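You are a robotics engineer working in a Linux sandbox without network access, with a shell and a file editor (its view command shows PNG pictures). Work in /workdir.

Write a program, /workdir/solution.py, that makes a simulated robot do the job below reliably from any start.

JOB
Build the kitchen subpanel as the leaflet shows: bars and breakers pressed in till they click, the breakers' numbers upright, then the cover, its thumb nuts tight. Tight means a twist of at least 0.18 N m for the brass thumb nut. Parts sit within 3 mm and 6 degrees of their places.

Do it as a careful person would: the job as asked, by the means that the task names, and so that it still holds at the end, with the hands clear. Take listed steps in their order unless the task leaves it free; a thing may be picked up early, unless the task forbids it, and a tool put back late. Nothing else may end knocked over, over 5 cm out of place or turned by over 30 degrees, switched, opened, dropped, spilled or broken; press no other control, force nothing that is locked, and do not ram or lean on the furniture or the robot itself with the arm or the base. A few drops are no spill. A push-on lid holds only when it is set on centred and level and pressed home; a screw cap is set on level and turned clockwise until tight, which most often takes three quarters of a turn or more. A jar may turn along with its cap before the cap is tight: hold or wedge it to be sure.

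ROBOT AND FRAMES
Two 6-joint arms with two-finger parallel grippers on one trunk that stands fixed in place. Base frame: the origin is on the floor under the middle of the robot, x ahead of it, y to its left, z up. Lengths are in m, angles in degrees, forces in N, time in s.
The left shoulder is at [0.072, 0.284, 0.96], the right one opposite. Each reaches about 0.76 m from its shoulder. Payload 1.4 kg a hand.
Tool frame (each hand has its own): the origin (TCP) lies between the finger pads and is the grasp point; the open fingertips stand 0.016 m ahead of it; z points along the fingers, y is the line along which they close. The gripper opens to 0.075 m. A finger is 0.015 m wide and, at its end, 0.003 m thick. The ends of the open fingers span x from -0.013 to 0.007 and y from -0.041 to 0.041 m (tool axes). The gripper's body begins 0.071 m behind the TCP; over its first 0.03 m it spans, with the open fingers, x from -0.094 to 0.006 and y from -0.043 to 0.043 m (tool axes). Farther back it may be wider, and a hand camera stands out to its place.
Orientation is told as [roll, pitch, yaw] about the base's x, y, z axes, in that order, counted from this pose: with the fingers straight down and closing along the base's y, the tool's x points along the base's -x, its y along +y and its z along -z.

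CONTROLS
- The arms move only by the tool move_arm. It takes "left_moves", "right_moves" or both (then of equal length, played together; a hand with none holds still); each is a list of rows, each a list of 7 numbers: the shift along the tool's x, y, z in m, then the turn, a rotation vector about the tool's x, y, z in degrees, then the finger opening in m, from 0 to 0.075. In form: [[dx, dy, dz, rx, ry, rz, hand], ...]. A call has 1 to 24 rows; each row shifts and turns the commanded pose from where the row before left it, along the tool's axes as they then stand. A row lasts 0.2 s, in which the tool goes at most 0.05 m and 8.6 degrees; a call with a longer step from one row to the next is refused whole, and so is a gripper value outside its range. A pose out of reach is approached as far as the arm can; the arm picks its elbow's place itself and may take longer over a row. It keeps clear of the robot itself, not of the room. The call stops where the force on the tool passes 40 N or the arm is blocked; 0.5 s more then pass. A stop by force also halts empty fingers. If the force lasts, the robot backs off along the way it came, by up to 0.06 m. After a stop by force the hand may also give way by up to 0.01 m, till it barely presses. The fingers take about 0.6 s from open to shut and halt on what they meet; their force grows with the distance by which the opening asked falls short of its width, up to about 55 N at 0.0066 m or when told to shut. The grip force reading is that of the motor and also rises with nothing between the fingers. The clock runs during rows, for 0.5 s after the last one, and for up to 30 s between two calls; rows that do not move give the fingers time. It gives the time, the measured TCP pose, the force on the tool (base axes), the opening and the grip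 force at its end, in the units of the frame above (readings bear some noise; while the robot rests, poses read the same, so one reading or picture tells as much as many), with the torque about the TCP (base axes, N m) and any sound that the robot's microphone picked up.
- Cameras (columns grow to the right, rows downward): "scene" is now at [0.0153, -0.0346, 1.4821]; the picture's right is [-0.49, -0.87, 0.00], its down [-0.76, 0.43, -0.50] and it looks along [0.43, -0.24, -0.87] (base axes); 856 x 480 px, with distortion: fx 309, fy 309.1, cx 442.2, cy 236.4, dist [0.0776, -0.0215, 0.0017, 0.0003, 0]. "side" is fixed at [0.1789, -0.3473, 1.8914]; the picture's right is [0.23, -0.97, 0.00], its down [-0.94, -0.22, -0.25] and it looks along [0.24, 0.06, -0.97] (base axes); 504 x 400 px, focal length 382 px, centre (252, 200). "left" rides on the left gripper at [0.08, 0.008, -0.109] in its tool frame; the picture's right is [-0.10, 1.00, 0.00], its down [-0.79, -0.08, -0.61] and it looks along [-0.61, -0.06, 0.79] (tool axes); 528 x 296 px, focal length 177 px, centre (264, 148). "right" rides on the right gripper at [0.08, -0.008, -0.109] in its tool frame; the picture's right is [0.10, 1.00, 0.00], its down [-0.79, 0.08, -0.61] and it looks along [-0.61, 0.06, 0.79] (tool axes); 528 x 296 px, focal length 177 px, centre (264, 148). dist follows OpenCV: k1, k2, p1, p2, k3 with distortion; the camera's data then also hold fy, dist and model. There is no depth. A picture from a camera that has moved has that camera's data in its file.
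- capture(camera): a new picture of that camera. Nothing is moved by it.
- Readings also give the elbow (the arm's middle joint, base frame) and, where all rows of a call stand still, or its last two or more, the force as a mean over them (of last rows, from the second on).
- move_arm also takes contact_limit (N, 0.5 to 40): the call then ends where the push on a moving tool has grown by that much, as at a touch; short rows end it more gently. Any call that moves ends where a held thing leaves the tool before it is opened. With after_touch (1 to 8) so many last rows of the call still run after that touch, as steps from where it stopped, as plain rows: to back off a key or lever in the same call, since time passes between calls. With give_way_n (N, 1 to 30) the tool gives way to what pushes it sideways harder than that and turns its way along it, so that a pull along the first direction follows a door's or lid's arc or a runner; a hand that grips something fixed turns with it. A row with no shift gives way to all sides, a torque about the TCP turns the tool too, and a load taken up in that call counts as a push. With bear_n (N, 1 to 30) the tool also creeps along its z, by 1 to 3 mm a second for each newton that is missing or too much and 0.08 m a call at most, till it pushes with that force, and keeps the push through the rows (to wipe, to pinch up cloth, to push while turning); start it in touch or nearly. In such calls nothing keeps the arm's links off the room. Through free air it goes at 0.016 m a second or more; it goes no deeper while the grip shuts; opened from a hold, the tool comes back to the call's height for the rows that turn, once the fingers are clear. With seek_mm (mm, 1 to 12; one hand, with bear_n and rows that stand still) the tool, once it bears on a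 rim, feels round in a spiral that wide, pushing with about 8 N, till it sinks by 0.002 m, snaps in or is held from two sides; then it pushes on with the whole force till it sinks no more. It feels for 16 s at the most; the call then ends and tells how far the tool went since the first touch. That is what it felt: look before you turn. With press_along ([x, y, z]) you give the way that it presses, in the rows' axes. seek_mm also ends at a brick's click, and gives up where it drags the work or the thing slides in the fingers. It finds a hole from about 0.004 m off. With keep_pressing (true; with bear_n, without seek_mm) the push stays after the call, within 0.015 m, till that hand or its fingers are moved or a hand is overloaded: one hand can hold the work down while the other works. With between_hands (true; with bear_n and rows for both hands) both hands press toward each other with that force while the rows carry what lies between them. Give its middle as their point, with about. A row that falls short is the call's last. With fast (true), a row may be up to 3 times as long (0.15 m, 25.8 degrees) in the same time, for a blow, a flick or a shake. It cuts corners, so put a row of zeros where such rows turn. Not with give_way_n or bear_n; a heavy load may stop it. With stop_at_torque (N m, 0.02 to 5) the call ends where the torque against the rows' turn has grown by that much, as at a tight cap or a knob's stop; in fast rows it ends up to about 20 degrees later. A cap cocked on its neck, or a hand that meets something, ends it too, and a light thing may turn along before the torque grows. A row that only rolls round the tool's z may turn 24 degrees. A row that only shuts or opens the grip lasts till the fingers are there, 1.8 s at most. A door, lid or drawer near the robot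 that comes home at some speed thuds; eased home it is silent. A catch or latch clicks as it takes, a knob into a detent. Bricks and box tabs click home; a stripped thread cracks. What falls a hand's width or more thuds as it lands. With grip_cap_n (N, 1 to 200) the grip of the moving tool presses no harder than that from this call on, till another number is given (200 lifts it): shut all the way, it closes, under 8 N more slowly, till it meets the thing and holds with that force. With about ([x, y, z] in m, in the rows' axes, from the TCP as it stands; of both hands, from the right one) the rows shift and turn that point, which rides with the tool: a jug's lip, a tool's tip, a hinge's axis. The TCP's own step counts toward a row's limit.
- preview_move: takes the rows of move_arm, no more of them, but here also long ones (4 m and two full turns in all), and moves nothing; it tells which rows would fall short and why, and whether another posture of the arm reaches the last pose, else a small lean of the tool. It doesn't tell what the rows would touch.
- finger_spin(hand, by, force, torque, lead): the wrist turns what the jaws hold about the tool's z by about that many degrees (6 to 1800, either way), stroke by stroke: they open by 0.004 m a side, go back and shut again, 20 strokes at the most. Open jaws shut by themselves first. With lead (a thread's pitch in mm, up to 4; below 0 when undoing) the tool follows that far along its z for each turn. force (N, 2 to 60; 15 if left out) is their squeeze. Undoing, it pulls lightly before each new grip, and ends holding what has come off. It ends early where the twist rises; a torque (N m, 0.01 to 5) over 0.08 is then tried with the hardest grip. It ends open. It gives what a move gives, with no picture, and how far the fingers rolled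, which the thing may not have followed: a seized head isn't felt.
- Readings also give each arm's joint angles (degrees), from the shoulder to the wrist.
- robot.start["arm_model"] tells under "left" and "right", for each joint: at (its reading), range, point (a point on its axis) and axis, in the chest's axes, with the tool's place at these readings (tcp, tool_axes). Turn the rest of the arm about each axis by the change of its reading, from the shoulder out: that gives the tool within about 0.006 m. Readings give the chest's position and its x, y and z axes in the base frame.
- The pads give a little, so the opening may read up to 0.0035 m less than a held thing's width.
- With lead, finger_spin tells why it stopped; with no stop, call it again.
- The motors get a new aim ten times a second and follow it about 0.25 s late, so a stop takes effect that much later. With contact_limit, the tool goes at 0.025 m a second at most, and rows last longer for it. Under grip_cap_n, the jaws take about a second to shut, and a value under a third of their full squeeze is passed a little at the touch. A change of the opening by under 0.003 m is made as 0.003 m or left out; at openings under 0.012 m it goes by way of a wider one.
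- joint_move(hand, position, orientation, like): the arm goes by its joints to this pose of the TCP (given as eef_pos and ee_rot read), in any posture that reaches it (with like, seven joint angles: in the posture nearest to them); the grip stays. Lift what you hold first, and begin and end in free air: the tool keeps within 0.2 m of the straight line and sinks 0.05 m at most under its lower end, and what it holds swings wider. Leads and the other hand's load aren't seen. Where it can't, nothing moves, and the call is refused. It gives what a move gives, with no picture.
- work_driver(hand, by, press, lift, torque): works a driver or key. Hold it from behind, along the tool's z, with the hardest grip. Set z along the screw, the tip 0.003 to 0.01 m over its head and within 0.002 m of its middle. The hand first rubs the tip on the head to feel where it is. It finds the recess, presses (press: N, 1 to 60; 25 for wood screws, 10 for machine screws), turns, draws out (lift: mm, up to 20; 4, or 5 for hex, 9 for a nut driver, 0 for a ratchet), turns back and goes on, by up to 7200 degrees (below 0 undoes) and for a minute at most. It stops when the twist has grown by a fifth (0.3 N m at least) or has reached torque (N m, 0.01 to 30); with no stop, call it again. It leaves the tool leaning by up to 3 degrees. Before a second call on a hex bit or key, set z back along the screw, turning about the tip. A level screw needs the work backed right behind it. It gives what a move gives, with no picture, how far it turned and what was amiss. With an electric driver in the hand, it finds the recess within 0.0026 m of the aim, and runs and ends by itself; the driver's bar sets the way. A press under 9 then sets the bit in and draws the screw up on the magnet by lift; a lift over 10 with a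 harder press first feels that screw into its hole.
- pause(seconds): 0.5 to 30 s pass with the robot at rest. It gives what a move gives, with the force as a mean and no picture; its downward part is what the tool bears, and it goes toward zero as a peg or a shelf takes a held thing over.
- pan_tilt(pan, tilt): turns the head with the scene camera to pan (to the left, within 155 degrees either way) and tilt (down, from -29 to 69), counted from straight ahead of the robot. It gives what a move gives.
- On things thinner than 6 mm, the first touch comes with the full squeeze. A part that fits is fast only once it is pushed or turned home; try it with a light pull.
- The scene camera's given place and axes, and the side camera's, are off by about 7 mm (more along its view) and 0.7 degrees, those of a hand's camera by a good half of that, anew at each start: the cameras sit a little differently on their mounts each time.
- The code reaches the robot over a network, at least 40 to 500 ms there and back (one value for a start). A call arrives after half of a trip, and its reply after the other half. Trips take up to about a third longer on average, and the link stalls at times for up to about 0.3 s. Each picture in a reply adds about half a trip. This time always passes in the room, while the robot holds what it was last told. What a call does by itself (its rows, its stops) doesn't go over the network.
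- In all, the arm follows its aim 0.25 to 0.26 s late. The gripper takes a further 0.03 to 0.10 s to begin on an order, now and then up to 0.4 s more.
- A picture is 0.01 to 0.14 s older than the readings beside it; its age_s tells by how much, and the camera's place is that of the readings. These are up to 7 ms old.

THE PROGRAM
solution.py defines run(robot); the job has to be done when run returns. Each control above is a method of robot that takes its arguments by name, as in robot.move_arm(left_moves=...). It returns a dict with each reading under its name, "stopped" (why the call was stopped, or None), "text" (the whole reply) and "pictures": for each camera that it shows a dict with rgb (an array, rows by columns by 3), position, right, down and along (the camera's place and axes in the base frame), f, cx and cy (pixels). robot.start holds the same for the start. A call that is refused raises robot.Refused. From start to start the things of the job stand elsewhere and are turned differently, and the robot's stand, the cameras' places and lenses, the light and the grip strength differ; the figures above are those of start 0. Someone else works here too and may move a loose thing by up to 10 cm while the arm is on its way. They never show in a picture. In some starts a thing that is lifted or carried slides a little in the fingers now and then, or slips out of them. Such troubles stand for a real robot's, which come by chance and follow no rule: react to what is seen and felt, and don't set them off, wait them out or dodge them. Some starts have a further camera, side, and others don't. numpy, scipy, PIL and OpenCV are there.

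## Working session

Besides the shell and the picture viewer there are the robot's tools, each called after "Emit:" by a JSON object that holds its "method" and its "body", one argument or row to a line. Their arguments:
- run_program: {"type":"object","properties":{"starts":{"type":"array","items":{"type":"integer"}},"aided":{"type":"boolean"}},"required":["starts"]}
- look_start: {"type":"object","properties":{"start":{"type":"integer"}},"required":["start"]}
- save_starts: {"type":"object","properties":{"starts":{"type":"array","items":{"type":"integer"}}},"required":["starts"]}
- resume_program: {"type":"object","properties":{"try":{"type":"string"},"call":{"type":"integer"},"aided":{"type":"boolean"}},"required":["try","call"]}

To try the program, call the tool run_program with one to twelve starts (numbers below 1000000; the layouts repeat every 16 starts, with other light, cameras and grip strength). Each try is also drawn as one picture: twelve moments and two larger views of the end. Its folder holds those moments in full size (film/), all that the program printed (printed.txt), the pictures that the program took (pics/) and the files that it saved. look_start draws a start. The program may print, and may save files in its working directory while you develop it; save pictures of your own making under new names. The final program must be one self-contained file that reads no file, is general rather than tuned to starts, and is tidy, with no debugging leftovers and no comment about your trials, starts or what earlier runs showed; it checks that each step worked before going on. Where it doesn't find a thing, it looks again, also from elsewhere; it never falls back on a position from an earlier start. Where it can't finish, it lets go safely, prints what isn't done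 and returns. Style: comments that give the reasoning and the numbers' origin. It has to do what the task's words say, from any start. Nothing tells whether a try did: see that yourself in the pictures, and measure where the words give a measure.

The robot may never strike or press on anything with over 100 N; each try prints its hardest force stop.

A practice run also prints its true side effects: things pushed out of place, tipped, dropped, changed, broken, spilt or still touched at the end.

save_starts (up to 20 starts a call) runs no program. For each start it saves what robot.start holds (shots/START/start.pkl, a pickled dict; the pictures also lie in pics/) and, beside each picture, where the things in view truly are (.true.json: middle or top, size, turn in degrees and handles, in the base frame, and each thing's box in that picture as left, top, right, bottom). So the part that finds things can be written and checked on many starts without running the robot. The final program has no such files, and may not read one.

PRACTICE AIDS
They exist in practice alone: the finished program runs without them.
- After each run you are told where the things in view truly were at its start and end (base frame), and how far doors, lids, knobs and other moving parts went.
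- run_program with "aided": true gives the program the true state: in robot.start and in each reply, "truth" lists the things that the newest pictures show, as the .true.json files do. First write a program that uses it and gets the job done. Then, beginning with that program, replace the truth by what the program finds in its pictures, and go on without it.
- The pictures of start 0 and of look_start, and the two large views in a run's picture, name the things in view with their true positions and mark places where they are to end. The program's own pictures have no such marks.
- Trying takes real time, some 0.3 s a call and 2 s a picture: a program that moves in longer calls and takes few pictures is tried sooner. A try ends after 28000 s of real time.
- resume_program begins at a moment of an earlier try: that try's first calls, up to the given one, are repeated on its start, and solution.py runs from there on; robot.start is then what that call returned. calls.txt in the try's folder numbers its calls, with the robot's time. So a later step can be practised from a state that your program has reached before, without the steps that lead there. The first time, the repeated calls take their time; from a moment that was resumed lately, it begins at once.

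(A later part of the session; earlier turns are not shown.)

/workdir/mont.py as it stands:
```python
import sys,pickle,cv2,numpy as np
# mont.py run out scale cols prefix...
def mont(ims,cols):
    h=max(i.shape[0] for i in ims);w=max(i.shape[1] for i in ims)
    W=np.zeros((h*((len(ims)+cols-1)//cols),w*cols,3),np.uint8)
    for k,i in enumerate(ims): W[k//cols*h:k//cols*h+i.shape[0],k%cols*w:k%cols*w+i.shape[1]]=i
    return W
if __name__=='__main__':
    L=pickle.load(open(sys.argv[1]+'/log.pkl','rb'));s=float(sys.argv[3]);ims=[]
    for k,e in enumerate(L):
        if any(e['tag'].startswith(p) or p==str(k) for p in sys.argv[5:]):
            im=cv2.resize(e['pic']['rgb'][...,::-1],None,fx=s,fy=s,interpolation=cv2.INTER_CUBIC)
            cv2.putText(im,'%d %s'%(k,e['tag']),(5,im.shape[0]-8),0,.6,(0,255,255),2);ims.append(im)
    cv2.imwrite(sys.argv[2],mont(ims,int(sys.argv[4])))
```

```bash
cd /workdir && cat src/colours.py src/cell.py
```

```text
from grips import *

def tints(rgb):
    """Brightness and two tints, as logarithms; the offset keeps the grain of dark pixels down."""
    return np.log(np.asarray(rgb, np.float32) + 6) @ np.array([[1 / 3, 1, 0], [1 / 3, -1, 1], [1 / 3, 0, -1]], np.float32)


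def bench_colour(pixels):
    """The bench's colour among pixels of it and of parts: in any light it is the warmest that covers much."""
    if len(pixels) < 300:
        return COLOURS[0, 0]
    warmth = tints(pixels) @ (0, 1, 1)
    return np.median(pixels[np.abs(warmth - np.percentile(warmth, 75, method="lower")) < 0.13], 0)


def weigh_colours(cam, bench):
    """Gives the camera its odds: per pixel, for each paint on top and on a side, from -1 (surely not) to 1 (just so)."""
    seen = tints(cv2.GaussianBlur(cam.image, (0, 0), 0.6)) - tints(bench) + tints(COLOURS[0, 0])

    def likeness(colour, brightness, grain, fading):
        # Shade and glare change the brightness and how strong a tint is, but hardly which it is.
        mean = tints(colour)
        tint = mean * (0, 1, 1)
        spread = np.diag([brightness] + [grain + 0.05 * np.linalg.norm(tint)] * 2) ** 2 + fading ** 2 * np.outer(tint, tint)
        z = (seen - mean) @ np.linalg.cholesky(np.linalg.inv(spread)).astype(np.float32)
        q = 1 / (1 + np.einsum("...k,...k", z, z) / 5)
        return (q * q) * (q * q) / np.float32(np.linalg.det(spread) ** 0.5)

    likes = np.stack([likeness(*args) for top, side in COLOURS for args in ((top, 0.25, 0.025, 0.2), (side, 0.35, 0.05, 0.25))], -1)
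    likes[..., 0] = likeness(COLOURS[0, 0], 0.3, 0.015, 0.08)
    # Brass that mirrors a lamp is too bright for the camera, and pales.
    likes[..., 2 * PAINTS.index("brass")] += likeness((260, 255, 175), 0.2, 0.05, 0.4)
    usual = 0.4 * likes[..., :1] + 0.6 * likes.mean(2, keepdims=True)
    cam.odds = (likes - usual) / (likes + usual)


def cover_up(mask, cam, solids):
    """Marks the pixels that the solids, given as (blocks, pose), cover."""
    corners = np.indices((2, 2, 2)).reshape(3, -1).T
    for blocks, T in solids:
        for lo, hi, *_ in blocks:
            # Long blocks go in pieces, since the lens bends their outline and a part of them may lie behind the camera.
            cuts = ((hi - lo) / 0.16).astype(int) + 1
            cells = np.indices(cuts).reshape(3, -1).T[:, None] + corners
            Q = apply(inv(cam.T) @ T, lo + cells * (hi - lo) / cuts)
            for uv in cam.pixels(Q[Q[..., 2].max(1) > 0.02]).clip(-8000, 8000):
                cv2.fillConvexPoly(mask, cv2.convexHull((uv * 4).astype(np.int32)), 1, shift=2)
    return mask


class Look:
    """What a shape looks like from each of 218 directions: points spread evenly over its outline, with their paints.

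    The first MARKS of them lie on its telltale paint."""
    MARKS, POINTS = 32, 112

    def __init__(self, shape, paint):
        self.shape, self.paint = shape, PAINTS.index(paint)
        self.middle, self.radius = (shape.low + shape.high) / 2, np.linalg.norm(shape.high - shape.low) / 2
        self.points, self.paints = np.zeros((343, self.POINTS, 3), np.float32), np.zeros((343, self.POINTS), int)
        self.areas, self.normals = np.zeros((343, self.POINTS), np.float32), np.zeros_like(self.points)
        n = np.arange(2500)
        spiral = self.radius * np.sqrt(n / len(n))[:, None] * np.c_[np.cos(2.39996 * n), np.sin(2.39996 * n)]
        for k, cell in enumerate(np.indices((7, 7, 7)).reshape(3, -1).T - 3):
            if np.abs(cell).max() == 3:
                eye = self.middle + cell / np.linalg.norm(cell)
                rays = self.middle + spiral @ scipy.linalg.null_space(cell[None]).T - eye
                dist, paints, normals = shape.cast(eye, rays)
                for marks, span in ((True, slice(self.MARKS)), (False, slice(self.MARKS, None))):
                    hits = np.nonzero(np.isfinite(dist) & ((paints == self.paint) == marks))[0]
                    if len(hits):
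                        some = hits[np.linspace(0, len(hits) - 1, len(self.paints[k, span])).astype(int)]
                        self.points[k, span], self.paints[k, span] = eye + rays[some] * dist[some, None], paints[some]
                        self.normals[k, span] = normals[some]
                        self.areas[k, span] = np.pi * self.radius ** 2 * len(hits) / len(n) / len(some)

    def direction(self, eyes):
        v = eyes - self.middle
        return ((3 * v / np.abs(v).max(-1, keepdims=True)).round().astype(int) + 3) @ (49, 7, 1)

    def score(self, cams, poses):
        """Per pose: how much of the pictures bears it out, less what speaks against it, and how much of it is in view."""
        scores, shown = np.zeros(len(poses)), np.zeros(len(poses))
        for cam in cams:
            T = (inv(cam.T) @ poses).astype(np.float32)
            mid = apply(T, self.middle[None])[:, 0]
            near = np.nonzero((mid[:, 2] > 0.03) & (np.abs(cam.pixels(mid) - cam.c) < cam.c + 20).all(1))[0]
            k = self.direction(inv(T[near])[:, :3, 3])
            u, v = np.moveaxis((cam.pixels(apply(T[near], self.points[k])) + 0.5).astype(np.int32), -1, 0)
            u, v = u.clip(0, cam.w - 1), v.clip(0, cam.h - 1)
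            # Near pictures count for more than far ones, and the telltale paint for three times its area.
            weights = self.areas[k] * cam.free[v, u] * (cam.f[0] / np.linalg.norm(mid[near], axis=1))[:, None]
            weights[:, :self.MARKS] *= 3
            side = (self.normals[k] @ poses[near, 2, :3, None].astype(np.float32))[..., 0] < 0.5
            scores[near] += (weights * cam.odds[v, u, 2 * self.paints[k] + side]).sum(1)
            shown[near] += weights.sum(1)
        return scores, shown

    def seeds(self, cams, rests, count, rng):
        """Resting poses that put a point of the telltale paint on a pixel that looks like it."""
        masks = [cv2.morphologyEx((cam.odds[..., 2 * self.paint] * cam.free > 0.4).astype(np.uint8), cv2.MORPH_OPEN, np.ones((2, 2)))
                 for cam in cams]
        shares, found = np.sqrt([mask.sum() for mask in masks]), [np.zeros((0, 4, 4))]
        for cam, mask, share in zip(cams, masks, shares):
            if share:
                n = int(count * share / shares.sum()) + 1
                uv = rng.choice(np.argwhere(mask)[:, ::-1], n)
                T = pose((0, 0, BENCH), rot(2, rng.uniform(-np.pi, np.pi, n))) @ rng.choice(rests, n)
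                k = self.direction(self.middle - (cam.rays(uv)[:, None] @ T[:, :3, :3])[:, 0])
                P = apply(T, self.points[k, rng.integers(self.MARKS, size=n)][:, None])[:, 0]
                found.append(pose(cam.on_plane(uv, P[:, 2]) - P) @ T)
        return np.concatenate(found)

    def climb(self, cams, poses, rng, keep=6):
        """Takes the best few poses that are well apart to the nearest summits. Returns poses, scores and agreements."""
        scores, best = self.score(cams, poses)[0], []
        while len(best) < keep and np.isfinite(scores.max()):
            best.append(poses[scores.argmax()])
            scores[(np.abs(poses - best[-1])[:, :3] < (0.5, 0.5, 0.5, self.radius / 2)).all((1, 2))] = -np.inf
        best = np.array(best)
        for step in self.radius * np.array([0.16, 0.12, 0.08, 0.05, 0.03, 0.015]):
            moves = rng.normal(size=(len(best), 40, 3)) * step * (np.arange(40) > 0)[:, None]
            mid = apply(best, self.middle[None])
            tried = pose(mid + moves * (1, 1, 0), rot(2, 1.5 * moves[..., 2] / self.radius)) @ pose(-mid) @ best[:, None]
            scores = self.score(cams, tried.reshape(-1, 4, 4))[0].reshape(len(best), -1)
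            best = tried[np.arange(len(best)), scores.argmax(1)]
        scores, shown = self.score(cams, best)
        order = np.argsort(-scores)
        return best[order], scores[order], (scores / (shown + 1e-9))[order]


TELLTALE = {"cover": "yellow", "green breaker": "green", "red breaker": "red", "blue breaker": "blue", "white breaker": "white",
            "ground bar": "brass", "neutral bar": "tin", "thumb nut": "brass"}


@functools.cache
def look_of(name):
    return Look(KINDS[name].shape, TELLTALE[name])
from colours import *
from devlog import *  #dev


class Thing:
    """A part: its pose T (None: not known), whether a close look bore that out, and whether it is fitted."""

    def __init__(self, name, T=None):
        self.name, self.T, self.sure, self.home = name, T, False, False

    kind = property(lambda self: KINDS[self.name])
    shape = property(lambda self: self.kind.shape)
    middle = property(lambda self: apply(self.T, self.kind.middle))


def planar(T, shift, turn, tip=0.0):
    """Prior spread (columns of a twist in T's axes) of a thing that rests on a level face."""
    R = T[:3, :3].T
    return np.block([[R * (shift, shift, tip * 0.03), np.zeros((3, 3))], [np.zeros((3, 3)), R * (tip, tip, turn)]])


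def diagonal(*roots):
    return scipy.linalg.block_diag(*roots)


def loose(shift, turn):
    return np.diag([shift] * 3 + [rad(turn)] * 3)


class Cell:
    """The robot, what is known of the bench, and the moves and looks that all steps are made of."""

    def __init__(self, robot):
        self.robot, self.box, self.things, self.bench_colours = robot, None, [], {}
        self.arms = [Arm(robot, "left"), Arm(robot, "right")]
        self.held, self.grasp = None, None  # the thing in a hand, and the tool's pose in that thing's frame
        self.phantoms = []  # where a closer look showed that a thing is not

    def solids(self, *without):
        top = [block("bench", (1000 * BENCH_FRONT, 250), 950, (-50, 0))]
        return [(top, self.box), (BOX_SOLID, self.box), (TRUNK, np.eye(4))] + [([b], self.box) for b in FURNISHINGS] + [
            (t.kind.blocks, t.T) for t in self.things if t.T is not None and t is not self.held and t not in without]

    def balls(self, arm):
        balls = hand_balls(arm.width)
        if self.held:
            load = skin(self.held.shape)
            balls = np.r_[balls, np.c_[apply(inv(self.grasp), load[:, :3]), load[:, 3]]]
        return balls

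    def park(self, arm):
        goal = rad([65 if arm.hand == "left" else -65, -10, 10, -8, 0, 0])
        if np.abs(arm.joints() - goal).max() > rad(10):
            if self.box is None:
                arm.follow([np.r_[arm.joints()[0], goal[1:]], goal])
            else:
                self.travel(arm, goal)

    def travel(self, arm, goal):
        """Goes to these joint angles, with the other arm out of the way."""
        if abs(goal[0] - rad(65 if arm.hand == "left" else -65)) > 1e-9:
            self.park(self.arms[1 - self.arms.index(arm)])
        arm.fix = np.eye(4)
        way = route(arm, goal, self.solids(), self.balls(arm))
        if way is None:
            raise Setback("no clear way for the arm")
        arm.follow(way)

    def viewpoint(self, arm, target, eye, roll=None, room=0.029):
        """Joint angles that bring the camera near the eye point, with the target above the fingers in its picture."""
        rng = np.random.default_rng(0)
        eyes = eye + rng.normal(size=(6000, 3)) * rng.uniform(0, 0.12, (6000, 1))
        sight = target - eyes
        sight /= np.linalg.norm(sight, axis=1, keepdims=True)
        right = np.cross(rng.normal(size=sight.shape), sight)
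        right /= np.linalg.norm(right, axis=1, keepdims=True)
        T = pose(eyes, np.stack([right, np.cross(sight, right), sight], -1) @ rot(0, rad(-21))) @ inv(arm.mount)
        joints, spare = arm.solve(T)
        cost = np.linalg.norm(eyes - eye, axis=1) + 0.03 * strain(joints, spare) + 0.01 * np.abs(joints[:, 4])
        cost += 0.01 * np.abs(joints[:, 5]) if roll is None else 0.05 * np.abs(joints[:, 5] - roll)
        order = np.argsort(cost)[:min(300, np.isfinite(cost).sum())]
        balls = self.balls(arm)
        clear = order[clearance(apply(T[order], balls[:, :3]), balls[:, 3], self.solids() + self.unseen()) > room]
        return joints[clear[0]] if len(clear) else None

    def unseen(self):
        """Till all things are found, the whole bench counts as covered to the height of the tallest."""
        known = self.things and all(t.T is not None for t in self.things)
        return [] if known else [([block("bench", 250, 950, (0, 105))], self.box)]

    def scene(self, cam=None, arm=None):
        """All placed things as (shape, pose), the box first, and the Things that go with them."""
        if self.held and arm:
            self.held.T = cam.T @ inv(arm.mount) @ inv(self.grasp)
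        placed = [t for t in self.things if t.T is not None and (arm or t is not self.held)]
        return [(BOX, self.box)] + [(t.shape, t.T) for t in placed], [None] + placed

    def locate(self, arm, cam, shift=0.003, turn=0.5):
        """Corrects the camera's pose by the box and what is fixed in it, if enough of that shows."""
        shapes, things = self.scene(cam, arm)
        guess = cam.T
        fit = Fit(cam, shapes, [k for k, t in enumerate(things) if t is None or t.home], [], loose(shift, turn), BENCH)
        self.last_locate = (fit.count, fit.share[0], fit.x * 1e3)  #dev
        if fit.count < 150 or fit.share[0] < 0.4:
            cam.T = guess
            return None
        arm.learn(cam.T, fit.spread)
        arm.believe(cam.T)
        return fit

    def calibrate(self, arm):
        """Four views of the box from different postures give the camera's mount and the joints' offsets."""
        side, views = 1 if arm.hand == "left" else -1, []
        for dx, dy, height, roll in ((-0.15, 0.1, 0.32, 0), (-0.05, 0.15, 0.27, 70), (-0.2, 0, 0.24, -60), (0, 0.05, 0.29, 0)):
            joints = self.viewpoint(arm, apply(self.box, (0, 0, 0.03)), apply(self.box, (dx, side * dy, height)), side * rad(roll))
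            if joints is not None:
                self.travel(arm, joints)
                views.append((arm.picture(), arm.read, arm.play))
        arm.mount = true_mount(arm.hand, [v[0] for v in views], arm.width)
        for k, (cam, arm.read, arm.play) in enumerate(views):
            arm.fix = np.eye(4)
            cam.T = arm.tool() @ arm.mount
            hide_gripper(cam, arm.mount, arm.width)
            self.locate(arm, cam, *((0.015, 2.5) if k == 0 else (0.007, 1.2)))
        return [v[0] for v in views]

    def refit(self, arm, cam, thing, shift=0.004, turn=4, tip=0.0):
        """Refines the pose of a resting thing in a picture. Returns the share of its edges that were found."""
        shapes, things = self.scene(cam, arm)
        k = things.index(thing)
        fit = Fit(cam, shapes, [k], [k], diagonal(np.zeros((6, 0)), planar(thing.T, shift, rad(turn), rad(tip))), BENCH)
        thing.T = fit.things[k][1]
        return fit

    def refit_held(self, arm, cam):
        """Refines the held thing's pose. Between flat pads it can slide two ways and turn about the closing axis."""
        shapes, things = self.scene(cam, arm)
        k, R, p, fits = things.index(self.held), self.grasp[:3, :3], apply(self.grasp, (0, 0, 0.008)), []
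        for slide in (1, 3, 6):
            shift, turn = R * (0.002 * slide, 0.0005, 0.002 * slide), R * rad([1, 4 * slide, 1])
            root = np.block([[shift, np.cross(p, turn.T).T], [np.zeros((3, 3)), turn]])
            fits.append(Fit(cam, shapes, [k], [k], diagonal(np.zeros((6, 0)), root), BENCH))
            if fits[-1].share[k] > 0.65:
                break
        fit = max(fits, key=lambda f: f.share[k] - 0.05 * fits.index(f))
        self.grasp = inv(fit.things[k][1]) @ cam.T @ inv(arm.mount)
        return fit
```

```bash
cd /workdir && cat src/search.py src/plan.py src/devlog.py src/tap.py sol_main.py dev.py nn.py mm.py tr.py
```

```text
from cell import *

BENCH_TOP = [block("bench", (1000 * BENCH_FRONT, 215), (-660, 600), (-1, 0))]


def head_picture(cell, pan):
    for arm in cell.arms:
        cell.park(arm)
    cell.robot.pan_tilt(pan=float(pan), tilt=52)
    cam = Camera(cell.robot, "scene")
    for arm in cell.arms:
        joints = chain(arm.hand, arm.joints())
        links = np.concatenate([np.linspace(a[:3, 3], b[:3, 3], 5) for a, b in zip(joints, joints[1:])])
        cover_up(cam.hidden, cam, [([block("body", 60, 60, 60)], pose(p)) for p in links])
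    return cam


def find_box(cell):
    """Finds the box by its copper and its edges. Its pose as the head camera gives it anchors all that follows."""
    look, rng = Look(BOX, "copper"), np.random.default_rng(0)
    for pan in (-5, -30, 20, -15, 10):
        cam = head_picture(cell, pan)
        P = cam.on_plane(np.stack(np.meshgrid(np.arange(cam.w), np.arange(cam.h)), -1), BENCH)
        cam.free = (1 - cam.hidden) * (np.abs(P[..., 0] - 0.58) < 0.33) * (np.abs(P[..., 1]) < 0.75)
        # Wherever the robot stands, the strip 0.4 to 0.64 m ahead of it is mostly bare bench.
        weigh_colours(cam, bench_colour(cam.image[(np.abs(P[..., 0] - 0.52) < 0.12) & (np.abs(P[..., 1]) < 0.9)]))
        seeds = look.seeds([cam], [np.eye(4)], 12000, rng)
        seeds = seeds[seeds[:, 0, 0] > 0.85]
        if len(seeds):
            rough = look.climb([cam], seeds, rng)[0][0]
            root = diagonal(np.zeros((6, 0)), np.diag([0.008, 0.008, 0.004, 0.003, 0.003, 0.04]))
            fit = max((Fit(cam, [(BOX, pose(shift) @ rough)], [0], [0], root, BENCH)
                       for shift in ((0, 0, 0), (0, 0.012, 0), (0, -0.012, 0), (-0.008, 0, 0))), key=lambda f: f.share[0])
            if fit.share[0] > 0.45:
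                T = fit.things[0][1]
                cell.box = pose((*T[:2, 3], BENCH), rot(2, logm(T[:3, :3])[2]))
                cam.T = cell.box @ inv(T) @ cam.T
                return cam
    return None


def head_view(cell, turn):
    """A picture from the head, turned by so many degrees from the box, with the camera's pose corrected by the box."""
    cam = head_picture(cell, np.degrees(np.arctan2(cell.box[1, 3], cell.box[0, 3])) + turn)
    shapes, things = cell.scene()
    Fit(cam, shapes, [k for k, t in enumerate(things) if t is None or t.home], [], loose(0.005, 0.5), BENCH)
    return cam


def hand_view(cell, arm, target, eye):
    """A picture from a hand; target and eye are in the box's frame."""
    joints = cell.viewpoint(arm, apply(cell.box, target), apply(cell.box, eye))
    if joints is None:
        return []
    cell.travel(arm, joints)
    cam = arm.picture()
    cell.locate(arm, cam)
    return [cam]


def claim(cell, cam, *without):
    """Frees those pixels of a picture for the search that show bench top, or parts other than those known."""
    first = cam.bench is None
    if first:
        cam.bench = cover_up(np.zeros_like(cam.hidden), cam, [(BENCH_TOP, cell.box)]) * (1 - cam.hidden)
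        cam.bench *= 1 - cover_up(np.zeros_like(cam.hidden), cam, [(FURNISHINGS + [block("steel", 103, 153, (0, RIM))], cell.box)])
    known = [([(lo - 0.002, hi + 0.002) for lo, hi, *_ in t.kind.blocks], t.T) for t in cell.things if t.T is not None and t not in without and t is not cell.held]
    cam.free = cam.bench * (1 - cover_up(np.zeros_like(cam.hidden), cam, known))
    if first:
        # A picture with little bench in it goes by the last one of its camera that had enough.
        if cam.free.sum() > 6000:
            cell.bench_colours[cam.name] = bench_colour(cam.image[cam.free > 0])
        weigh_colours(cam, cell.bench_colours.get(cam.name, COLOURS[0, 0]))


def detect(cell, cams, thing, near=None, within=0.15):
    """The best-supported resting poses for a thing among the unclaimed pixels, the best first."""
    look, rng = look_of(thing.name), np.random.default_rng(0)
    for cam in cams:
        claim(cell, cam, thing)
    seeds = look.seeds(cams, thing.kind.rests, 3000, rng)
    if near is not None:
        seeds = seeds[np.linalg.norm(apply(seeds, look.middle[None])[:, 0] - near, axis=1) < within]
    # No thing stands inside another: its core, 8 mm in from each face, has to be clear of them all.
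    core = look.middle + np.maximum(thing.kind.size / 2 - 0.008, 0) * (np.indices((3, 3, 3)).reshape(3, -1).T - 1)
    seeds = seeds[clearance(apply(seeds, core), np.zeros(len(core)), cell.solids(thing)[1:]) > 0]
    if near is None:
        for name, middle in cell.phantoms:
            seeds = seeds[(name != thing.name) | (np.linalg.norm(apply(seeds, look.middle[None])[:, 0] - middle, axis=1) > 0.025)]
    if not len(seeds):
        return []
    poses, scores, agreements = look.climb(cams, seeds, rng)
    return list(poses[(agreements > 0.2) & (scores > 0.6 * scores[0])])


def weigh_poses(cell, arm, cam, thing, poses):
    """Draws the scene pixel by pixel with the thing at each pose.

    Returns per pose: by how much it beats the scene without the thing, per pixel of it, and the number of those pixels."""
    shapes, things = cell.scene(cam, arm)
    mask = cover_up(np.zeros_like(cam.hidden), cam, [([(thing.shape.low, thing.shape.high)], T) for T in poses]) * (1 - cam.hidden)
    step = int(mask.sum() / 4000) + 1
    v, u = np.argwhere(mask)[::step].T
    eye, rays = cam.T[:3, 3], cam.rays(np.c_[u, v])
    behind, paint, up, _ = cast(eye, rays, [s for s, t in zip(shapes, things) if t is not thing], BENCH)
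    # Bench in deep shade looks like a side of it.
    without, rows = np.maximum(cam.odds[v, u, 2 * paint + (up < 0.5)], np.where(paint == 0, cam.odds[v, u, 1], -1)), []
    for T in poses:
        dist, paint, up, which = cast(eye, rays, [(thing.shape, T)], BENCH)
        front = (which == 0) & (dist < behind)
        rows.append((step * (cam.odds[v, u, 2 * paint + (up < 0.5)] - without)[front].sum(), step * front.sum()))
    return np.array(rows, float).T


def examine(cell, arm, cam, thing, reach=0.02):
    """Sets a thing's pose by a close picture, trying it also the other way round. Returns whether it is there."""
    claim(cell, cam, thing)
    old = thing.T
    poses = [old] + ([] if thing.sure else detect(cell, [cam], thing, thing.middle, reach)[:3])
    found = []
    for T in poses:
        for flip in (0, np.pi) if "breaker" in thing.name and not thing.sure else (0,):
            thing.T = T @ pose((0, 0, 0), rot(2, flip))
            fit = cell.refit(arm, cam, thing)
            found.append((thing.T, fit.share.max()))
    gains, areas = weigh_poses(cell, arm, cam, thing, [T for T, _ in found])
    shares = np.array([share for _, share in found])
    k = (gains / (areas.max() + 1) + shares).argmax()
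    note("examine", thing.name, fmt(gains / (areas + 1), 2), fmt(areas[k], 0), fmt(shares, 2), k, fmt(six(inv(old) @ found[k][0]), 0))  #dev
    show(cell, cam, [found[k][0]], thing)  #dev
    thing.sure = areas[k] > 150 and shares[k] > 0.3 and gains[k] / areas[k] + 2 * shares[k] > 1.1
    thing.T = found[k][0] if thing.sure else old
    return thing.sure


def survey_views(cell):
    """Pictures of the whole bench, in sets, each from other places than the one before."""
    left, right = cell.arms
    for shift in (0, 0.06, -0.05):
        cams = [head_view(cell, -18 + 250 * shift)]
        for arm, spots in ((left, ((0.14, 0.05), (-0.17, 0))), (right, ((0.14, -0.1), (0.08, -0.33), (-0.12, -0.42), (-0.16, -0.2)))):
            for x, y in spots:
                cams += hand_view(cell, arm, (x, y + shift, 0), (x - 0.03, y + 2 * shift, 0.26))
        yield cams


def find_missing(cell, cams):
    for thing in cell.things:
        if thing.T is None:
            thing.T, thing.sure = next(iter(detect(cell, cams, thing)), None), False
    return all(thing.T is not None for thing in cell.things)


def survey(cell, cams=()):
    """Looks over the bench till all things are found."""
    cams = list(cams)
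    for more in survey_views(cell):
        cams += more
        if find_missing(cell, cams):
            break


def look_again(cell, arm, thing, centre):
    """Finds a thing that is not where it was: first from above that place, then over the whole bench."""
    thing.T, cams, (x, y, _) = None, [], apply(inv(cell.box), centre)
    for dx, dy in ((-0.05, 0), (-0.08, 0.1), (-0.08, -0.1)):
        cams += hand_view(cell, arm, (x, y, 0), (x + dx, y + dy, 0.27))
        if len(cams) > 1 and find_missing(cell, cams):
            return
    survey(cell, cams)
from search import *


def lookout(T):
    """Where the tool waits, and its camera looks, before it goes to the grasp T."""
    return up(back(T, 0.03), 0.025)


def crowding(gap):
    """A cost for little room: none from 5 mm on, and no go under 1 mm, the arm's usual error."""
    return np.where(gap > 0.001, 3 * np.maximum(1 - gap / 0.005, 0) ** 2, np.inf)


def free_spots(cell, thing, count=16):
    """Places on the bench, well apart, with room to put the thing down and a hand near enough."""
    grid = np.stack(np.meshgrid(np.arange(BENCH_FRONT + 0.06, 0.1, 0.012), np.arange(-0.56, 0.44, 0.012), 0.012), -1).reshape(-1, 3)
    P = apply(cell.box, grid)
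    flat = [([(lo - (0.0, 0.0, 0.0), hi) for lo, hi in [(np.min([b[0] for b in blocks], 0), np.max([b[1] for b in blocks], 0))]], T)
            for blocks, T in cell.solids(thing)[1:]]
    room = clearance(P[:, None], np.zeros(1), flat, 0.12) - np.hypot(*np.sort(thing.kind.size)[1:]) / 2
    reach = np.min([np.linalg.norm(P[:, :2] - base[:2], axis=1) for base in BASE.values()], 0)
    score = np.where((room > 0.004) & (reach < 0.56), np.minimum(room, 0.06) - 0.02 * np.abs(grid[:, 1]), -np.inf)
    spots = []
    while len(spots) < count and np.isfinite(score.max()):
        k = score.argmax()
        spots.append((*P[k, :2], BENCH, room[k]))
        score[np.linalg.norm(P - P[k], axis=1) < 0.075] = -np.inf
    return np.array(spots).reshape(-1, 4)


def plan(cell, thing, goals, fees, without=()):
    """The cheapest way to bring a thing to one of the goal poses, with stops on the bench to take it anew.

    Returns the cost and the steps, each (arm, grasp number, pose to take it at, pose to leave it at)."""
    kind, solids = thing.kind, cell.solids(thing, *without)
    spots, yaws = free_spots(cell, thing), pose((0, 0, 0), rot(2, rad(np.arange(0, 360, 30))))
    stops = (pose(spots[:, :3])[:, None, None] @ yaws[:, None] @ kind.rests).reshape(-1, 4, 4)
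    tolls = (0.5 * np.maximum(1 - spots[:, 3] / 0.02, 0)[:, None, None] + np.zeros((len(yaws), 1)) + kind.fees).ravel()
    starts = thing.T @ kind.turns
    poses, first, last = np.concatenate([starts, stops, goals]), len(starts), len(starts) + len(stops)
    usable = np.concatenate([np.ones((first, len(kind.tools)), bool),
                             np.tile([kind.above_bench(T, kind.tools, kind.widths) for T in kind.rests], (len(spots) * len(yaws), 1)),
                             np.tile(kind.final, (len(goals), 1))])
    cost, (p, g) = np.full((2,) + usable.shape, np.inf, np.float32), np.nonzero(usable)
    for a, arm in enumerate(cell.arms):
        tools = poses[p] @ kind.tools[g]
        cost[a, p, g] = strain(*arm.solve(tools)) + kind.risks[g] / 2 + 0.3 * (1 + tools[:, 2, 2])

    def check(p):
        """Adds what takes long to work out, and so is worked out only for poses that a plan wants."""
        g = np.nonzero(np.isfinite(cost[:, p]).any(0))[0]
        if len(g):
            tools, openings = poses[p] @ kind.tools[g], np.minimum(kind.widths[g] + 0.008, 0.075)
            gap = np.minimum(hand_gap(tools, openings, solids[1:]), hand_gap(lookout(tools), openings, solids) - 0.004)
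            gap = np.minimum(gap, hand_gap(tools, openings, solids[:1]) + 0.002)
            for a, arm in enumerate(cell.arms):
                links = clearance(link_balls(arm, arm.solve(tools)[0]), np.full(5, 0.04), solids)
                cost[a, p, g] += crowding(np.minimum(gap, links)) + 0.2 * strain(*arm.solve(lookout(tools)))

    checked = set()
    while True:
        # What it costs from each pose on, by going back from the goals; each pick costs 1.5.
        togo = [np.r_[np.full(last, np.inf), fees].astype(np.float32)]
        for _ in range(4):
            held = (cost + togo[-1][:, None]).min(1, keepdims=True)
            togo.append(np.r_[((cost + held).min((0, 2)) + 1.5)[:last] + np.r_[np.zeros(first), tolls], fees].astype(np.float32))
        p, steps = togo[-1][:first].argmin(), []
        total, wanted = togo[-1][p], {p}
        if not np.isfinite(total):
            return total, None
        while p < last:
            ahead = cost + togo[-2 - len(steps)][:, None]
            a, g = np.unravel_index((cost[:, p] + ahead.min(1)).argmin(), cost[:, p].shape)
            order = np.argsort(ahead[a, :, g])[:6]
            steps.append((cell.arms[a], g, poses[p], poses[order[0]]))
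            p = order[0]
            wanted |= {p} if p in checked else set(order)
        if wanted <= checked:
            return total, steps
        for p in (wanted | set(range(first)) | set(range(last, len(poses)))) - checked:
            check(p)
            checked.add(p)


def seat(x, y, z):
    return pose(np.array([x, y, z]) / 1000)


def blade(k):
    return seat(0, (4.5 - k) * PITCH, TRAY_FLOOR)


# The leaflet's steps 2 to 8: each part and its seat in the box's frame. Blades count from the left.
LEAFLET = ([("ground bar", seat(*POCKETS[0][:2], POCKET_FLOOR))] + [("neutral bar", seat(x, y, POCKET_FLOOR)) for x, y, _ in POCKETS[1:]]
           + [("green breaker", blade(3.5))] + [("red breaker", blade(k)) for k in (0, 5, 6)]
           + [("blue breaker", blade(k)) for k in (1, 7, 9)] + [("white breaker", blade(k)) for k in (2, 8)]
           + [("cover", seat(0, 0, RIM))] + [("thumb nut", seat(x, y, RIM + 2)) for x, y in STUDS])


def goals_for(name, S):
    """The poses in which a part may be let go over its seat S, and a fee for each."""
    kind = KINDS[name]
    if "bar" in name:
        # Beyond the upright hand's reach a bar goes in tilted on its near edge; under 31 degrees it falls onto its foot.
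        tilts, edge = np.arange(0, 25, 4), pose((-0.007, 0, 0))
        poses = S @ edge @ pose((0, 0, 0), rot(1, -rad(tilts))) @ inv(edge)
        return (poses[:, None] @ kind.turns).reshape(-1, 4, 4), np.repeat((tilts / 12) ** 2, 2)
    return up(S, 0.014 if "breaker" in name else 0.002) @ kind.turns, np.zeros(len(kind.turns))
"""Development only: notes and marked-up pictures."""
from colours import *
import os
class D: robot=None;n=0;f=None
def six(T): return np.r_[T[:3,3]*1e3,np.degrees(logm(T[:3,:3]))]
def fmt(v,n=1): return '['+' '.join('%.*f'%(n,x) for x in np.ravel(v))+']'
def note(*a,loud=False):
    s='%d t%.0f '%(D.robot.n,D.robot.last['t']) if D.robot else ''
    s+=' '.join(map(str,a))
    if D.robot is None or loud: print(s,flush=True)
    if D.robot:
        D.f=D.f or open('notes.txt','w');D.f.write(s+'\n');D.f.flush()
def show(cell,cam,poses=(),thing=None,arm=None):
    if D.robot is None: return
    shapes=[(BOX,cell.box)]+[(t.shape,t.T) for t in cell.things if t.T is not None and t is not thing]+[(thing.shape,T) for T in poses]
    e=Edges(cam,shapes,range(len(shapes)),BENCH)
    im=cv2.resize(cam.rgb[:240,:,::-1] if cam.name!='scene' else cam.rgb[...,::-1],None,fx=2,fy=2,interpolation=cv2.INTER_CUBIC);im=(255*(im/255.)**.7).astype('uint8')
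    for u,w in zip(e.uv,e.which): cv2.circle(im,tuple(((u+.5)*16-4).round().astype(int)),5,(255,0,255) if w>=len(shapes)-len(poses) else (0,255,0),-1,cv2.LINE_AA,3)
    cv2.putText(im,str(D.robot.n),(5,im.shape[0]-8),0,.7,(0,255,255),2)
    os.makedirs('m',exist_ok=True);cv2.imwrite('m/%d.jpg'%D.robot.n,im)
def save(C,name):
    import pickle
    r=C.robot;C.robot=None
    for a in C.arms: a.robot=None
    os.makedirs('c',exist_ok=True);pickle.dump(C,open('c/%d.cell'%r.n,'wb'));note('saved',name)
    C.robot=r
    for a in C.arms: a.robot=r
def restore(robot,run,n):
    import pickle
    C=pickle.load(open('/workdir/runs/%s/c/%d.cell'%(run,n),'rb'));C.robot=robot;robot.n=n
    for a in C.arms: a.robot=robot
    return C
def restof(k,T): return 'USSEEX'[int(np.argmax(k.rests[:,2,:3]@T[2,:3]))]
def desc(t,steps):
    k=t.kind;o=restof(k,t.T)+fmt(t.middle[:2]*1e3,0)
    for a,g,A,B in steps:
        lean=lambda T:np.degrees(np.arccos(-(T@k.tools[g])[2,2]))
        o+='-%s%s%.0f/%.0f-%s'%(a.hand[0],'xyz'[np.abs(k.tools[g][:3,1]).argmax()],lean(A),lean(B),restof(k,B))
    return o
"""Development only: records calls and pictures."""
import pickle,zlib,time
import numpy as np
class Tap:
    def __init__(s,r):
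        s.r=r;s.start=r.start;s.Refused=r.Refused;s.last=r.start;s.f=open('log.pk','wb');s.tag='';s.n=0;s.t0=time.time()
    def note(s,**kw):
        pickle.dump(dict(kw,n=s.n),s.f);s.f.flush()
    def __getattr__(s,name):
        def call(**kw):
            r=getattr(s.r,name)(**kw);s.n+=1
            if name=='capture':
                s.note(call=name,cam=kw['camera'],tag=s.tag,pic=r['pictures'][kw['camera']],truth=r.get('truth'),last=s.slim)
            else:
                s.slim={k:v for k,v in r.items() if k not in('pictures','truth')};s.last=r
                s.note(call=name,tag=s.tag,kw=kw,r=s.slim)
            return r
        return call
import sys,os,pickle,traceback
os.environ['OPENBLAS_NUM_THREADS']='1'
sys.path[:0]=['/workdir/src','/workdir']
from work import *
from tap import Tap
def run(robot):
    cv2.setNumThreads(1)
    D.robot=robot=Tap(robot);C=Cell(robot)
    begin(C)
    note('missing',[t.name for t in C.things if t.T is None],loud=True)
    try:
        for name,S in LEAFLET[:12]:
            if not install(C,name,C.box@S): note(name,'FAILED',loud=True)
    except Exception: note(traceback.format_exc()[-500:],loud=True)
import sys,pickle,time
sys.path.insert(0,'/workdir/src')
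from parts import *
from mont import mont
np.set_printoptions(precision=4,suppress=True,linewidth=170)
def load(run): return pickle.load(open(f'/workdir/runs/{run}/log.pkl','rb'))
def camof(e,grow=7):
    c=Camera(e['pic']);h=e['cam']
    if h in('left','right'):
        hide_gripper(c,mount(h),e['last'][h+'_gripper_width']);c.hidden=cv2.dilate(c.hidden,np.ones((grow,grow)))
    return c
def draw(c,e,s=2,crop=None,miss=None,g=.65,label=''):
    l,t,r,b=crop or (0,0,c.w,c.h)
    im=cv2.resize(c.rgb[t:b,l:r,::-1],None,fx=s,fy=s,interpolation=cv2.INTER_CUBIC);im=(255*(im/255.)**g).astype('uint8')
    for i,u in enumerate(e.uv if e is not None else []):
        col=(0,255,0) if miss is None or miss[i] else (255,0,255)
        cv2.circle(im,tuple(((u-(l,t)+.5)*s*8-4).round().astype(int)),6,col,-1,cv2.LINE_AA,3)
    cv2.putText(im,label,(5,im.shape[0]-8),0,.6,(0,255,255),2)
    return im
def good(f): return (np.abs(f.miss)<1)&(f.weight>.15)
def refine(make,G,views,fixed=(),rounds=4,step=.003,prior=2.,reach=2.5,others=None):
    """views: list of [cam,T] ; make(G)->blocks ; adjusts params and camera poses"""
    keys=[k for k in G if k not in fixed];G=dict(G)
    for it in range(rounds):
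        B=make(G);S=Shape(B,step);d=[]
        for k in keys:
            B2=make({**G,k:G[k]+.01});d.append((np.array([b[0] for b in B2])-S.lo,np.array([b[1] for b in B2])-S.hi))
        H=np.eye(len(keys))/prior**2;g=np.zeros(len(keys));sh=[]
        for c,T in views:
            f=Fit(c,[(S,T)],[0],[],np.diag([.002]*3+[.01]*3),T[2,3]-.2 if others else .73,wide=False)
            if f.count<30: continue
            e=Edges(c,[(S,T)],[0],T[2,3]-.2 if others else .73);J=e.slopes([0]);off,cl=e.peaks(reach if it<rounds-2 else 1.5)
            u=(e.P-S.lo[e.owner])/(S.hi-S.lo)[e.owner]
            Jp=np.stack([((a[e.owner]*(1-u)+b[e.owner]*u)*J[:,6:9]).sum(1)/.01 for a,b in d],1)
            w=cl/(1+(off/(1.5 if it<rounds-2 else .7))**2);Jc=J[:,:6]
            M=np.linalg.inv(Jc.T@(Jc*w[:,None])+np.eye(6)*1e2);X=Jp.T@(Jc*w[:,None])
            H+=Jp.T@(Jp*w[:,None])-X@M@X.T;g+=Jp.T@(w*off)-X@M@(Jc.T@(w*off));sh.append(f.share[0])
        dx=np.linalg.solve(H,g)
        for k,v in zip(keys,dx): G[k]=round(G[k]+float(v),2)
    print(np.mean(sh),G);print({k:round(float(s),2) for k,s in zip(keys,np.sqrt(np.diag(np.linalg.inv(H)))) if s>.15})
    return G
import glob
def runof(start,k=-1): return sorted(glob.glob(f'/workdir/runs/*_start{start}'))[k]
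def tape(run):
    out=[];f=open((run if run[0]=='/' else sorted(glob.glob(f'/workdir/runs/{run}*'))[0])+'/log.pk','rb')
    while True:
        try: out.append(pickle.load(f))
        except Exception: return out
class Replay:
    def __init__(s,e): s.e=e
    def capture(s,camera): return dict(pictures={camera:s.e['pic']})
def relook(run,cellno,n,T=None):
    """cell, arm and located camera for picture n of a run"""
    import work
    C=pickle.load(open(sorted(glob.glob(f'/workdir/runs/{run}*'))[0]+f'/c/{cellno}.cell','rb'))
    e=[e for e in (T or tape(run)) if e['call']=='capture' and e['n']==n][0];arm=C.arms[e['cam']=='right']
    arm.robot=Replay(e);arm.take(e['last']);arm.fix=np.eye(4);cam=arm.picture();C.locate(arm,cam,.005,1)
    return C,arm,cam
import sys,re,glob
# nn.py run a b [regex to drop]
run=sorted(glob.glob('runs/%s*'%sys.argv[1]))[0];a,b=int(sys.argv[2]),int(sys.argv[3]);drop=sys.argv[4] if len(sys.argv)>4 else 'saved|examine|close|align'
L=[l.rstrip() for l in open(run+'/notes.txt')]
for i,l in enumerate(L):
    w=l.split()
    if not w or not w[0].isdigit() or not a<=int(w[0])<=b or re.search(drop,l): continue
    if w[2]=='press' and i+1<len(L) and ' press ' in L[i+1]: continue
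    l=re.sub(r'the arm stopped: stopped in row \d+|; the commanded pose.*| breaker|the arm was | on something outside','',l)
    print(re.sub(r' t\d+','',l,count=1)[:150])
import sys,cv2,glob
from mont import mont
# mm.py run cols scale n...
run=sorted(glob.glob('runs/%s*'%sys.argv[1]))[0];s=float(sys.argv[3])
ims=[cv2.resize(cv2.imread('%s/m/%s.jpg'%(run,n)),None,fx=s,fy=s,interpolation=cv2.INTER_AREA) for n in sys.argv[4:]]
cv2.imwrite('v/a.png',mont(ims,int(sys.argv[2])))
import sys;sys.path[:0]=['/workdir/src','/workdir']
import dev
from devlog import *
def trace(run):
    cmd={};out=[]
    for e in dev.tape(run):
        if e['call']!='move_arm': continue
        r=e['r'];h='left' if 'left_moves' in e['kw'] else 'right';M=np.array(e['kw'][h+'_moves']);T=tool_pose(r,h)
        if h not in cmd or r['stopped']: cmd[h]=T
        else:
            for m in M: cmd[h]=cmd[h]@pose(m[:3],expm(rad(m[3:6])))
        out.append((e['n'],h,len(M),inverse(h,cmd[h])[0],inverse(h,T)[0],cmd[h],T,r))
    return out
if __name__=='__main__':
    last={}
    for n,h,k,c,q,C,T,r in trace(sys.argv[1]):
        if int(sys.argv[2])<=n<=int(sys.argv[3]) and h in last:
            print(n,h[0],k,'dcmd',fmt(np.degrees(c-last[h][0]),2),'dq',fmt(np.degrees(q-last[h][1]),2),'lag',fmt(np.degrees(c-q),2),'dp',fmt((T-last[h][2])[:3,3]*1e3),'q',fmt(np.degrees(q),0) if k>6 else '')
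        last[h]=(c,q,T)
def jac(h,q):
    F=chain(h,q);p=F[-1][:3,3];ax=[F[k][:3,a] for k,a in enumerate((2,1,1,1,0,2))]
    return np.array([np.r_[np.cross(a,p-F[k][:3,3]),a] for k,a in enumerate(ax)]).T
def taus(R): return np.array([jac(r[1],r[4]).T@np.r_[r[7][r[1]+'_ft_force'],r[7][r[1]+'_torque']] for r in R])
```

View /workdir/start0/pics/000_scene.png

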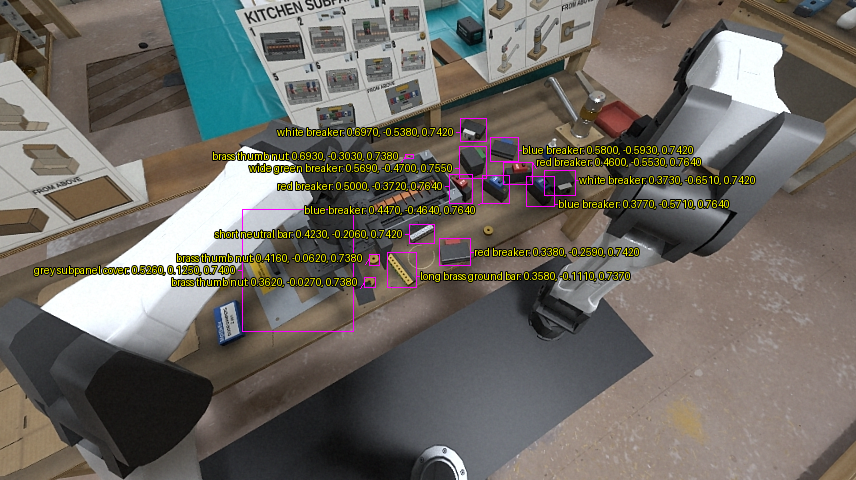

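```bash
cd /workdir && ls runs | tail -8 && ls runs/023_start12 && python nn.py 023_start12 0 480 | head -90
```

```text
018_start1
019_start1
020_start1
021_start1
022_start1
023_start12
023_start2
023_start5
c
calls.txt
film
film.png
log.pk
m
notes.txt
pics
printed.txt
solution.py
39 missing []
39 plan ground bar 7.5 S[348 -26]-rz60/30-E-rx70/25-U
49 gripped [-1.6 -1.2 0.0 1.1 0.9 -0.6] w 23.2 of 23.0, open 43
58 down [-0.4 0.5 3.7 -0.1 0.2 0.1] [-0.5 0.3 3.8 -0.2 0.3 0.2] [-0.7 0.6 4.5 -0.1 0.2 0.2]
60 plan ground bar 4.9 E[386 -456]-rx70/25-U
71 gripped [0.0 -0.3 1.4 -0.6 -0.2 -0.3] w 13.4 of 14.0, open 34
84 down [2.3 5.1 6.1 0.9 -0.6 0.5] [2.2 6.4 1.8 1.2 -0.4 0.7] [2.4 7.7 3.3 1.6 -0.0 0.6]
94 down [3.8 0.2 7.7 0.8 -0.7 -0.0] [4.8 1.1 1.6 1.2 -1.2 -0.1] [5.1 2.8 4.0 2.0 -1.8 -0.1]
100 down [1.6 0.8 6.3 0.4 -0.2 -0.3] [3.8 1.9 3.0 0.5 -0.7 0.0] [4.2 3.4 4.6 0.9 -0.6 0.1]
116 down [0.4 3.2 6.6 0.4 -0.5 0.3] [1.9 4.8 2.2 0.8 -0.8 0.4] [2.5 6.6 4.8 1.3 -0.9 0.6]
122 seated [1.7 1.7 2.7 3.8 -3.6 0.1] 0.46 cost 1.3 lean 46
128 press 8 [4.3 7.5 -1.0] [-1.2 -1.1 10.0] None 78 mm
131 SETBACK ground bar  (right hand): blocked (hand)
132 ground bar FAILED
132 plan neutral bar 1.6 U[419 -9]-lx0/4-U
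144 gripped [0.7 -2.5 1.4 -0.1 1.7 -0.1] w 13.2 of 14.0, open 34
174 down [-0.1 2.8 7.8 0.6 -0.2 -0.0] [-0.7 2.8 6.4 0.7 0.1 0.0] [-0.2 3.1 8.1 0.8 -0.1 -0.0]
202 down [-0.3 1.8 6.6 0.5 -0.2 -0.0] [-0.9 2.4 4.0 0.4 -0.4 -0.0] [-0.0 2.4 6.2 0.7 -0.9 -0.1]
214 down [0.8 0.1 5.6 0.1 -0.3 -0.3] [-0.9 0.7 2.8 0.2 0.1 -0.2] [0.1 1.2 5.0 0.3 -0.3 -0.2]
219 seated [0.1 0.3 0.9 1.4 -0.2 -0.1] 0.82 cost 0.2 lean 7
229 press 12 [0.1 -0.8 -0.8] [1.8 0.7 15.9] snap 48 mm
231 plan neutral bar 4.7 S[396 156]-rz70/20-E-lx50/40-U
240 plan neutral bar 4.0 S[397 163]-lz30/60-E-rx40/50-U
244 replan [0.0 -2.3 29.1 -177.5 -0.0 0.0] inf
244 plan neutral bar 4.1 S[394 157]-ly40/50-U-rx20/20-U
255 gripped [1.5 5.1 -1.3 -1.1 -0.2 1.5] w 69.0 of 70.0, open 75
266 down [0.4 -2.1 4.9 -0.2 -0.6 -0.0] [0.0 -2.4 4.6 -0.2 -0.5 -0.3] [0.5 -2.1 5.5 -0.2 -0.6 -0.3]
268 plan neutral bar 1.5 U[367 -50]-rx20/20-U
277 gripped [-0.2 -0.8 -0.2 0.0 -0.1 0.2] w 13.2 of 14.0, open 34
287 down [-0.5 -0.2 0.7 0.1 -0.0 0.1] [-0.8 -0.3 0.6 0.1 -0.0 0.1] [-0.6 0.5 1.4 0.3 -0.0 0.0]
292 seated [-0.2 -0.4 1.0 -1.1 -0.3 -0.4] 0.88 cost 0.3 lean 12
299 press 12 [-0.6 1.5 -1.2] [1.1 -0.3 13.7] snap 49 mm
301 plan green 5.2 S[684 -219]-rz40/40-S-rx40/50-U-ly30/30-U
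308 gripped [0.7 0.1 0.1 -0.2 0.5 -0.1] w 44.8 of 44.3, open 64
317 down [-0.7 -0.3 -1.0 -0.3 0.4 -0.2] [-0.6 -1.2 -1.2 -0.7 0.5 0.1] [1.5 -0.9 -0.1 -0.6 0.3 -0.1]
319 plan green 3.4 S[366 -49]-rx40/50-U-ly30/30-U
329 gripped [-7.0 -1.2 -6.8 0.3 -1.5 0.9] w 39.6 of 40.0, open 60
337 down [-0.6 2.0 0.8 0.5 0.2 -0.2] [-1.9 1.6 -0.7 0.4 0.7 -0.3] [-1.8 1.5 1.2 0.1 0.8 -0.3]
339 plan green 1.6 U[365 -46]-ly30/30-U
354 gripped [3.3 -1.9 1.9 0.5 -1.8 -0.8] w 49.6 of 50.0, open 70
381 down 0.0 [0.7 -0.7 2.1 -0.1 -0.3 0.2] [-8.9 5.7 -1.5]
386 seated [1.4 -0.2 1.4 0.1 -1.0 -0.2] 0.60 cost 0.5 lean 29
397 press 28 [0.6 4.0 -11.2] [-8.2 0.0 27.2] None 137 mm
400 SETBACK green  (left hand): blocked (hand)
401 plan green 1.6 U[553 19]-ly31/30-U
413 gripped [2.6 0.4 1.8 -1.5 -0.7 0.9] w 49.6 of 50.0, open 70
424 down 0.0 [1.4 -0.5 0.7 0.0 0.1 -0.0] [-6.1 4.3 -0.5]
429 seated [1.1 0.2 1.5 0.0 -1.0 0.2] 0.57 cost 0.5 lean 29
441 press 28 [1.0 3.4 -9.0] [-9.0 -0.2 26.8] None 139 mm
444 SETBACK green  (left hand): blocked (hand)
445 plan green 1.6 U[553 20]-ly31/30-U
453 gripped [0.7 1.0 -0.9 -0.3 0.1 0.1] w 49.2 of 50.0, open 70
468 down 0.0 [2.4 0.3 0.5 -0.2 0.0 0.1] [0.5 -0.7 0.8]
473 seated [1.1 -0.0 1.4 0.2 -1.1 0.1] 0.63 cost 0.5 lean 29
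```

```bash
cd /workdir && ls runs/023_start12/m | sort -n | tr '\n' ' ' | head -c 900; python mm.py 023_start12 2 0.6 122 219 386 429
```

```text
42.jpg 55.jpg 63.jpg 75.jpg 79.jpg 81.jpg 88.jpg 91.jpg 97.jpg 105.jpg 109.jpg 113.jpg 122.jpg 136.jpg 147.jpg 151.jpg 155.jpg 159.jpg 163.jpg 167.jpg 171.jpg 179.jpg 183.jpg 187.jpg 191.jpg 195.jpg 199.jpg 207.jpg 211.jpg 219.jpg 236.jpg 244.jpg 247.jpg 261.jpg 263.jpg 272.jpg 281.jpg 284.jpg 292.jpg 304.jpg 312.jpg 314.jpg 322.jpg 334.jpg 345.jpg 360.jpg 364.jpg 368.jpg 372.jpg 376.jpg 380.jpg 386.jpg 404.jpg 419.jpg 423.jpg 429.jpg 448.jpg 459.jpg 463.jpg 467.jpg 473.jpg 490.jpg 501.jpg 505.jpg 509.jpg 515.jpg 534.jpg 548.jpg 552.jpg 556.jpg 559.jpg 562.jpg 566.jpg 572.jpg 589.jpg 600.jpg 604.jpg 608.jpg 612.jpg 616.jpg 620.jpg 626.jpg 645.jpg 659.jpg 663.jpg 665.jpg 671.jpg 688.jpg 699.jpg 703.jpg 707.jpg 713.jpg 730.jpg 743.jpg 745.jpg 751.jpg 770.jpg 780.jpg 784.jpg 788.jpg 791.jpg 797.jpg 815.jpg 828.jpg 832.jpg 836.jpg 840.jpg 844.jpg 848.jpg 854.jpg 873.jpg 887.jpg 891.jpg 895.j
```

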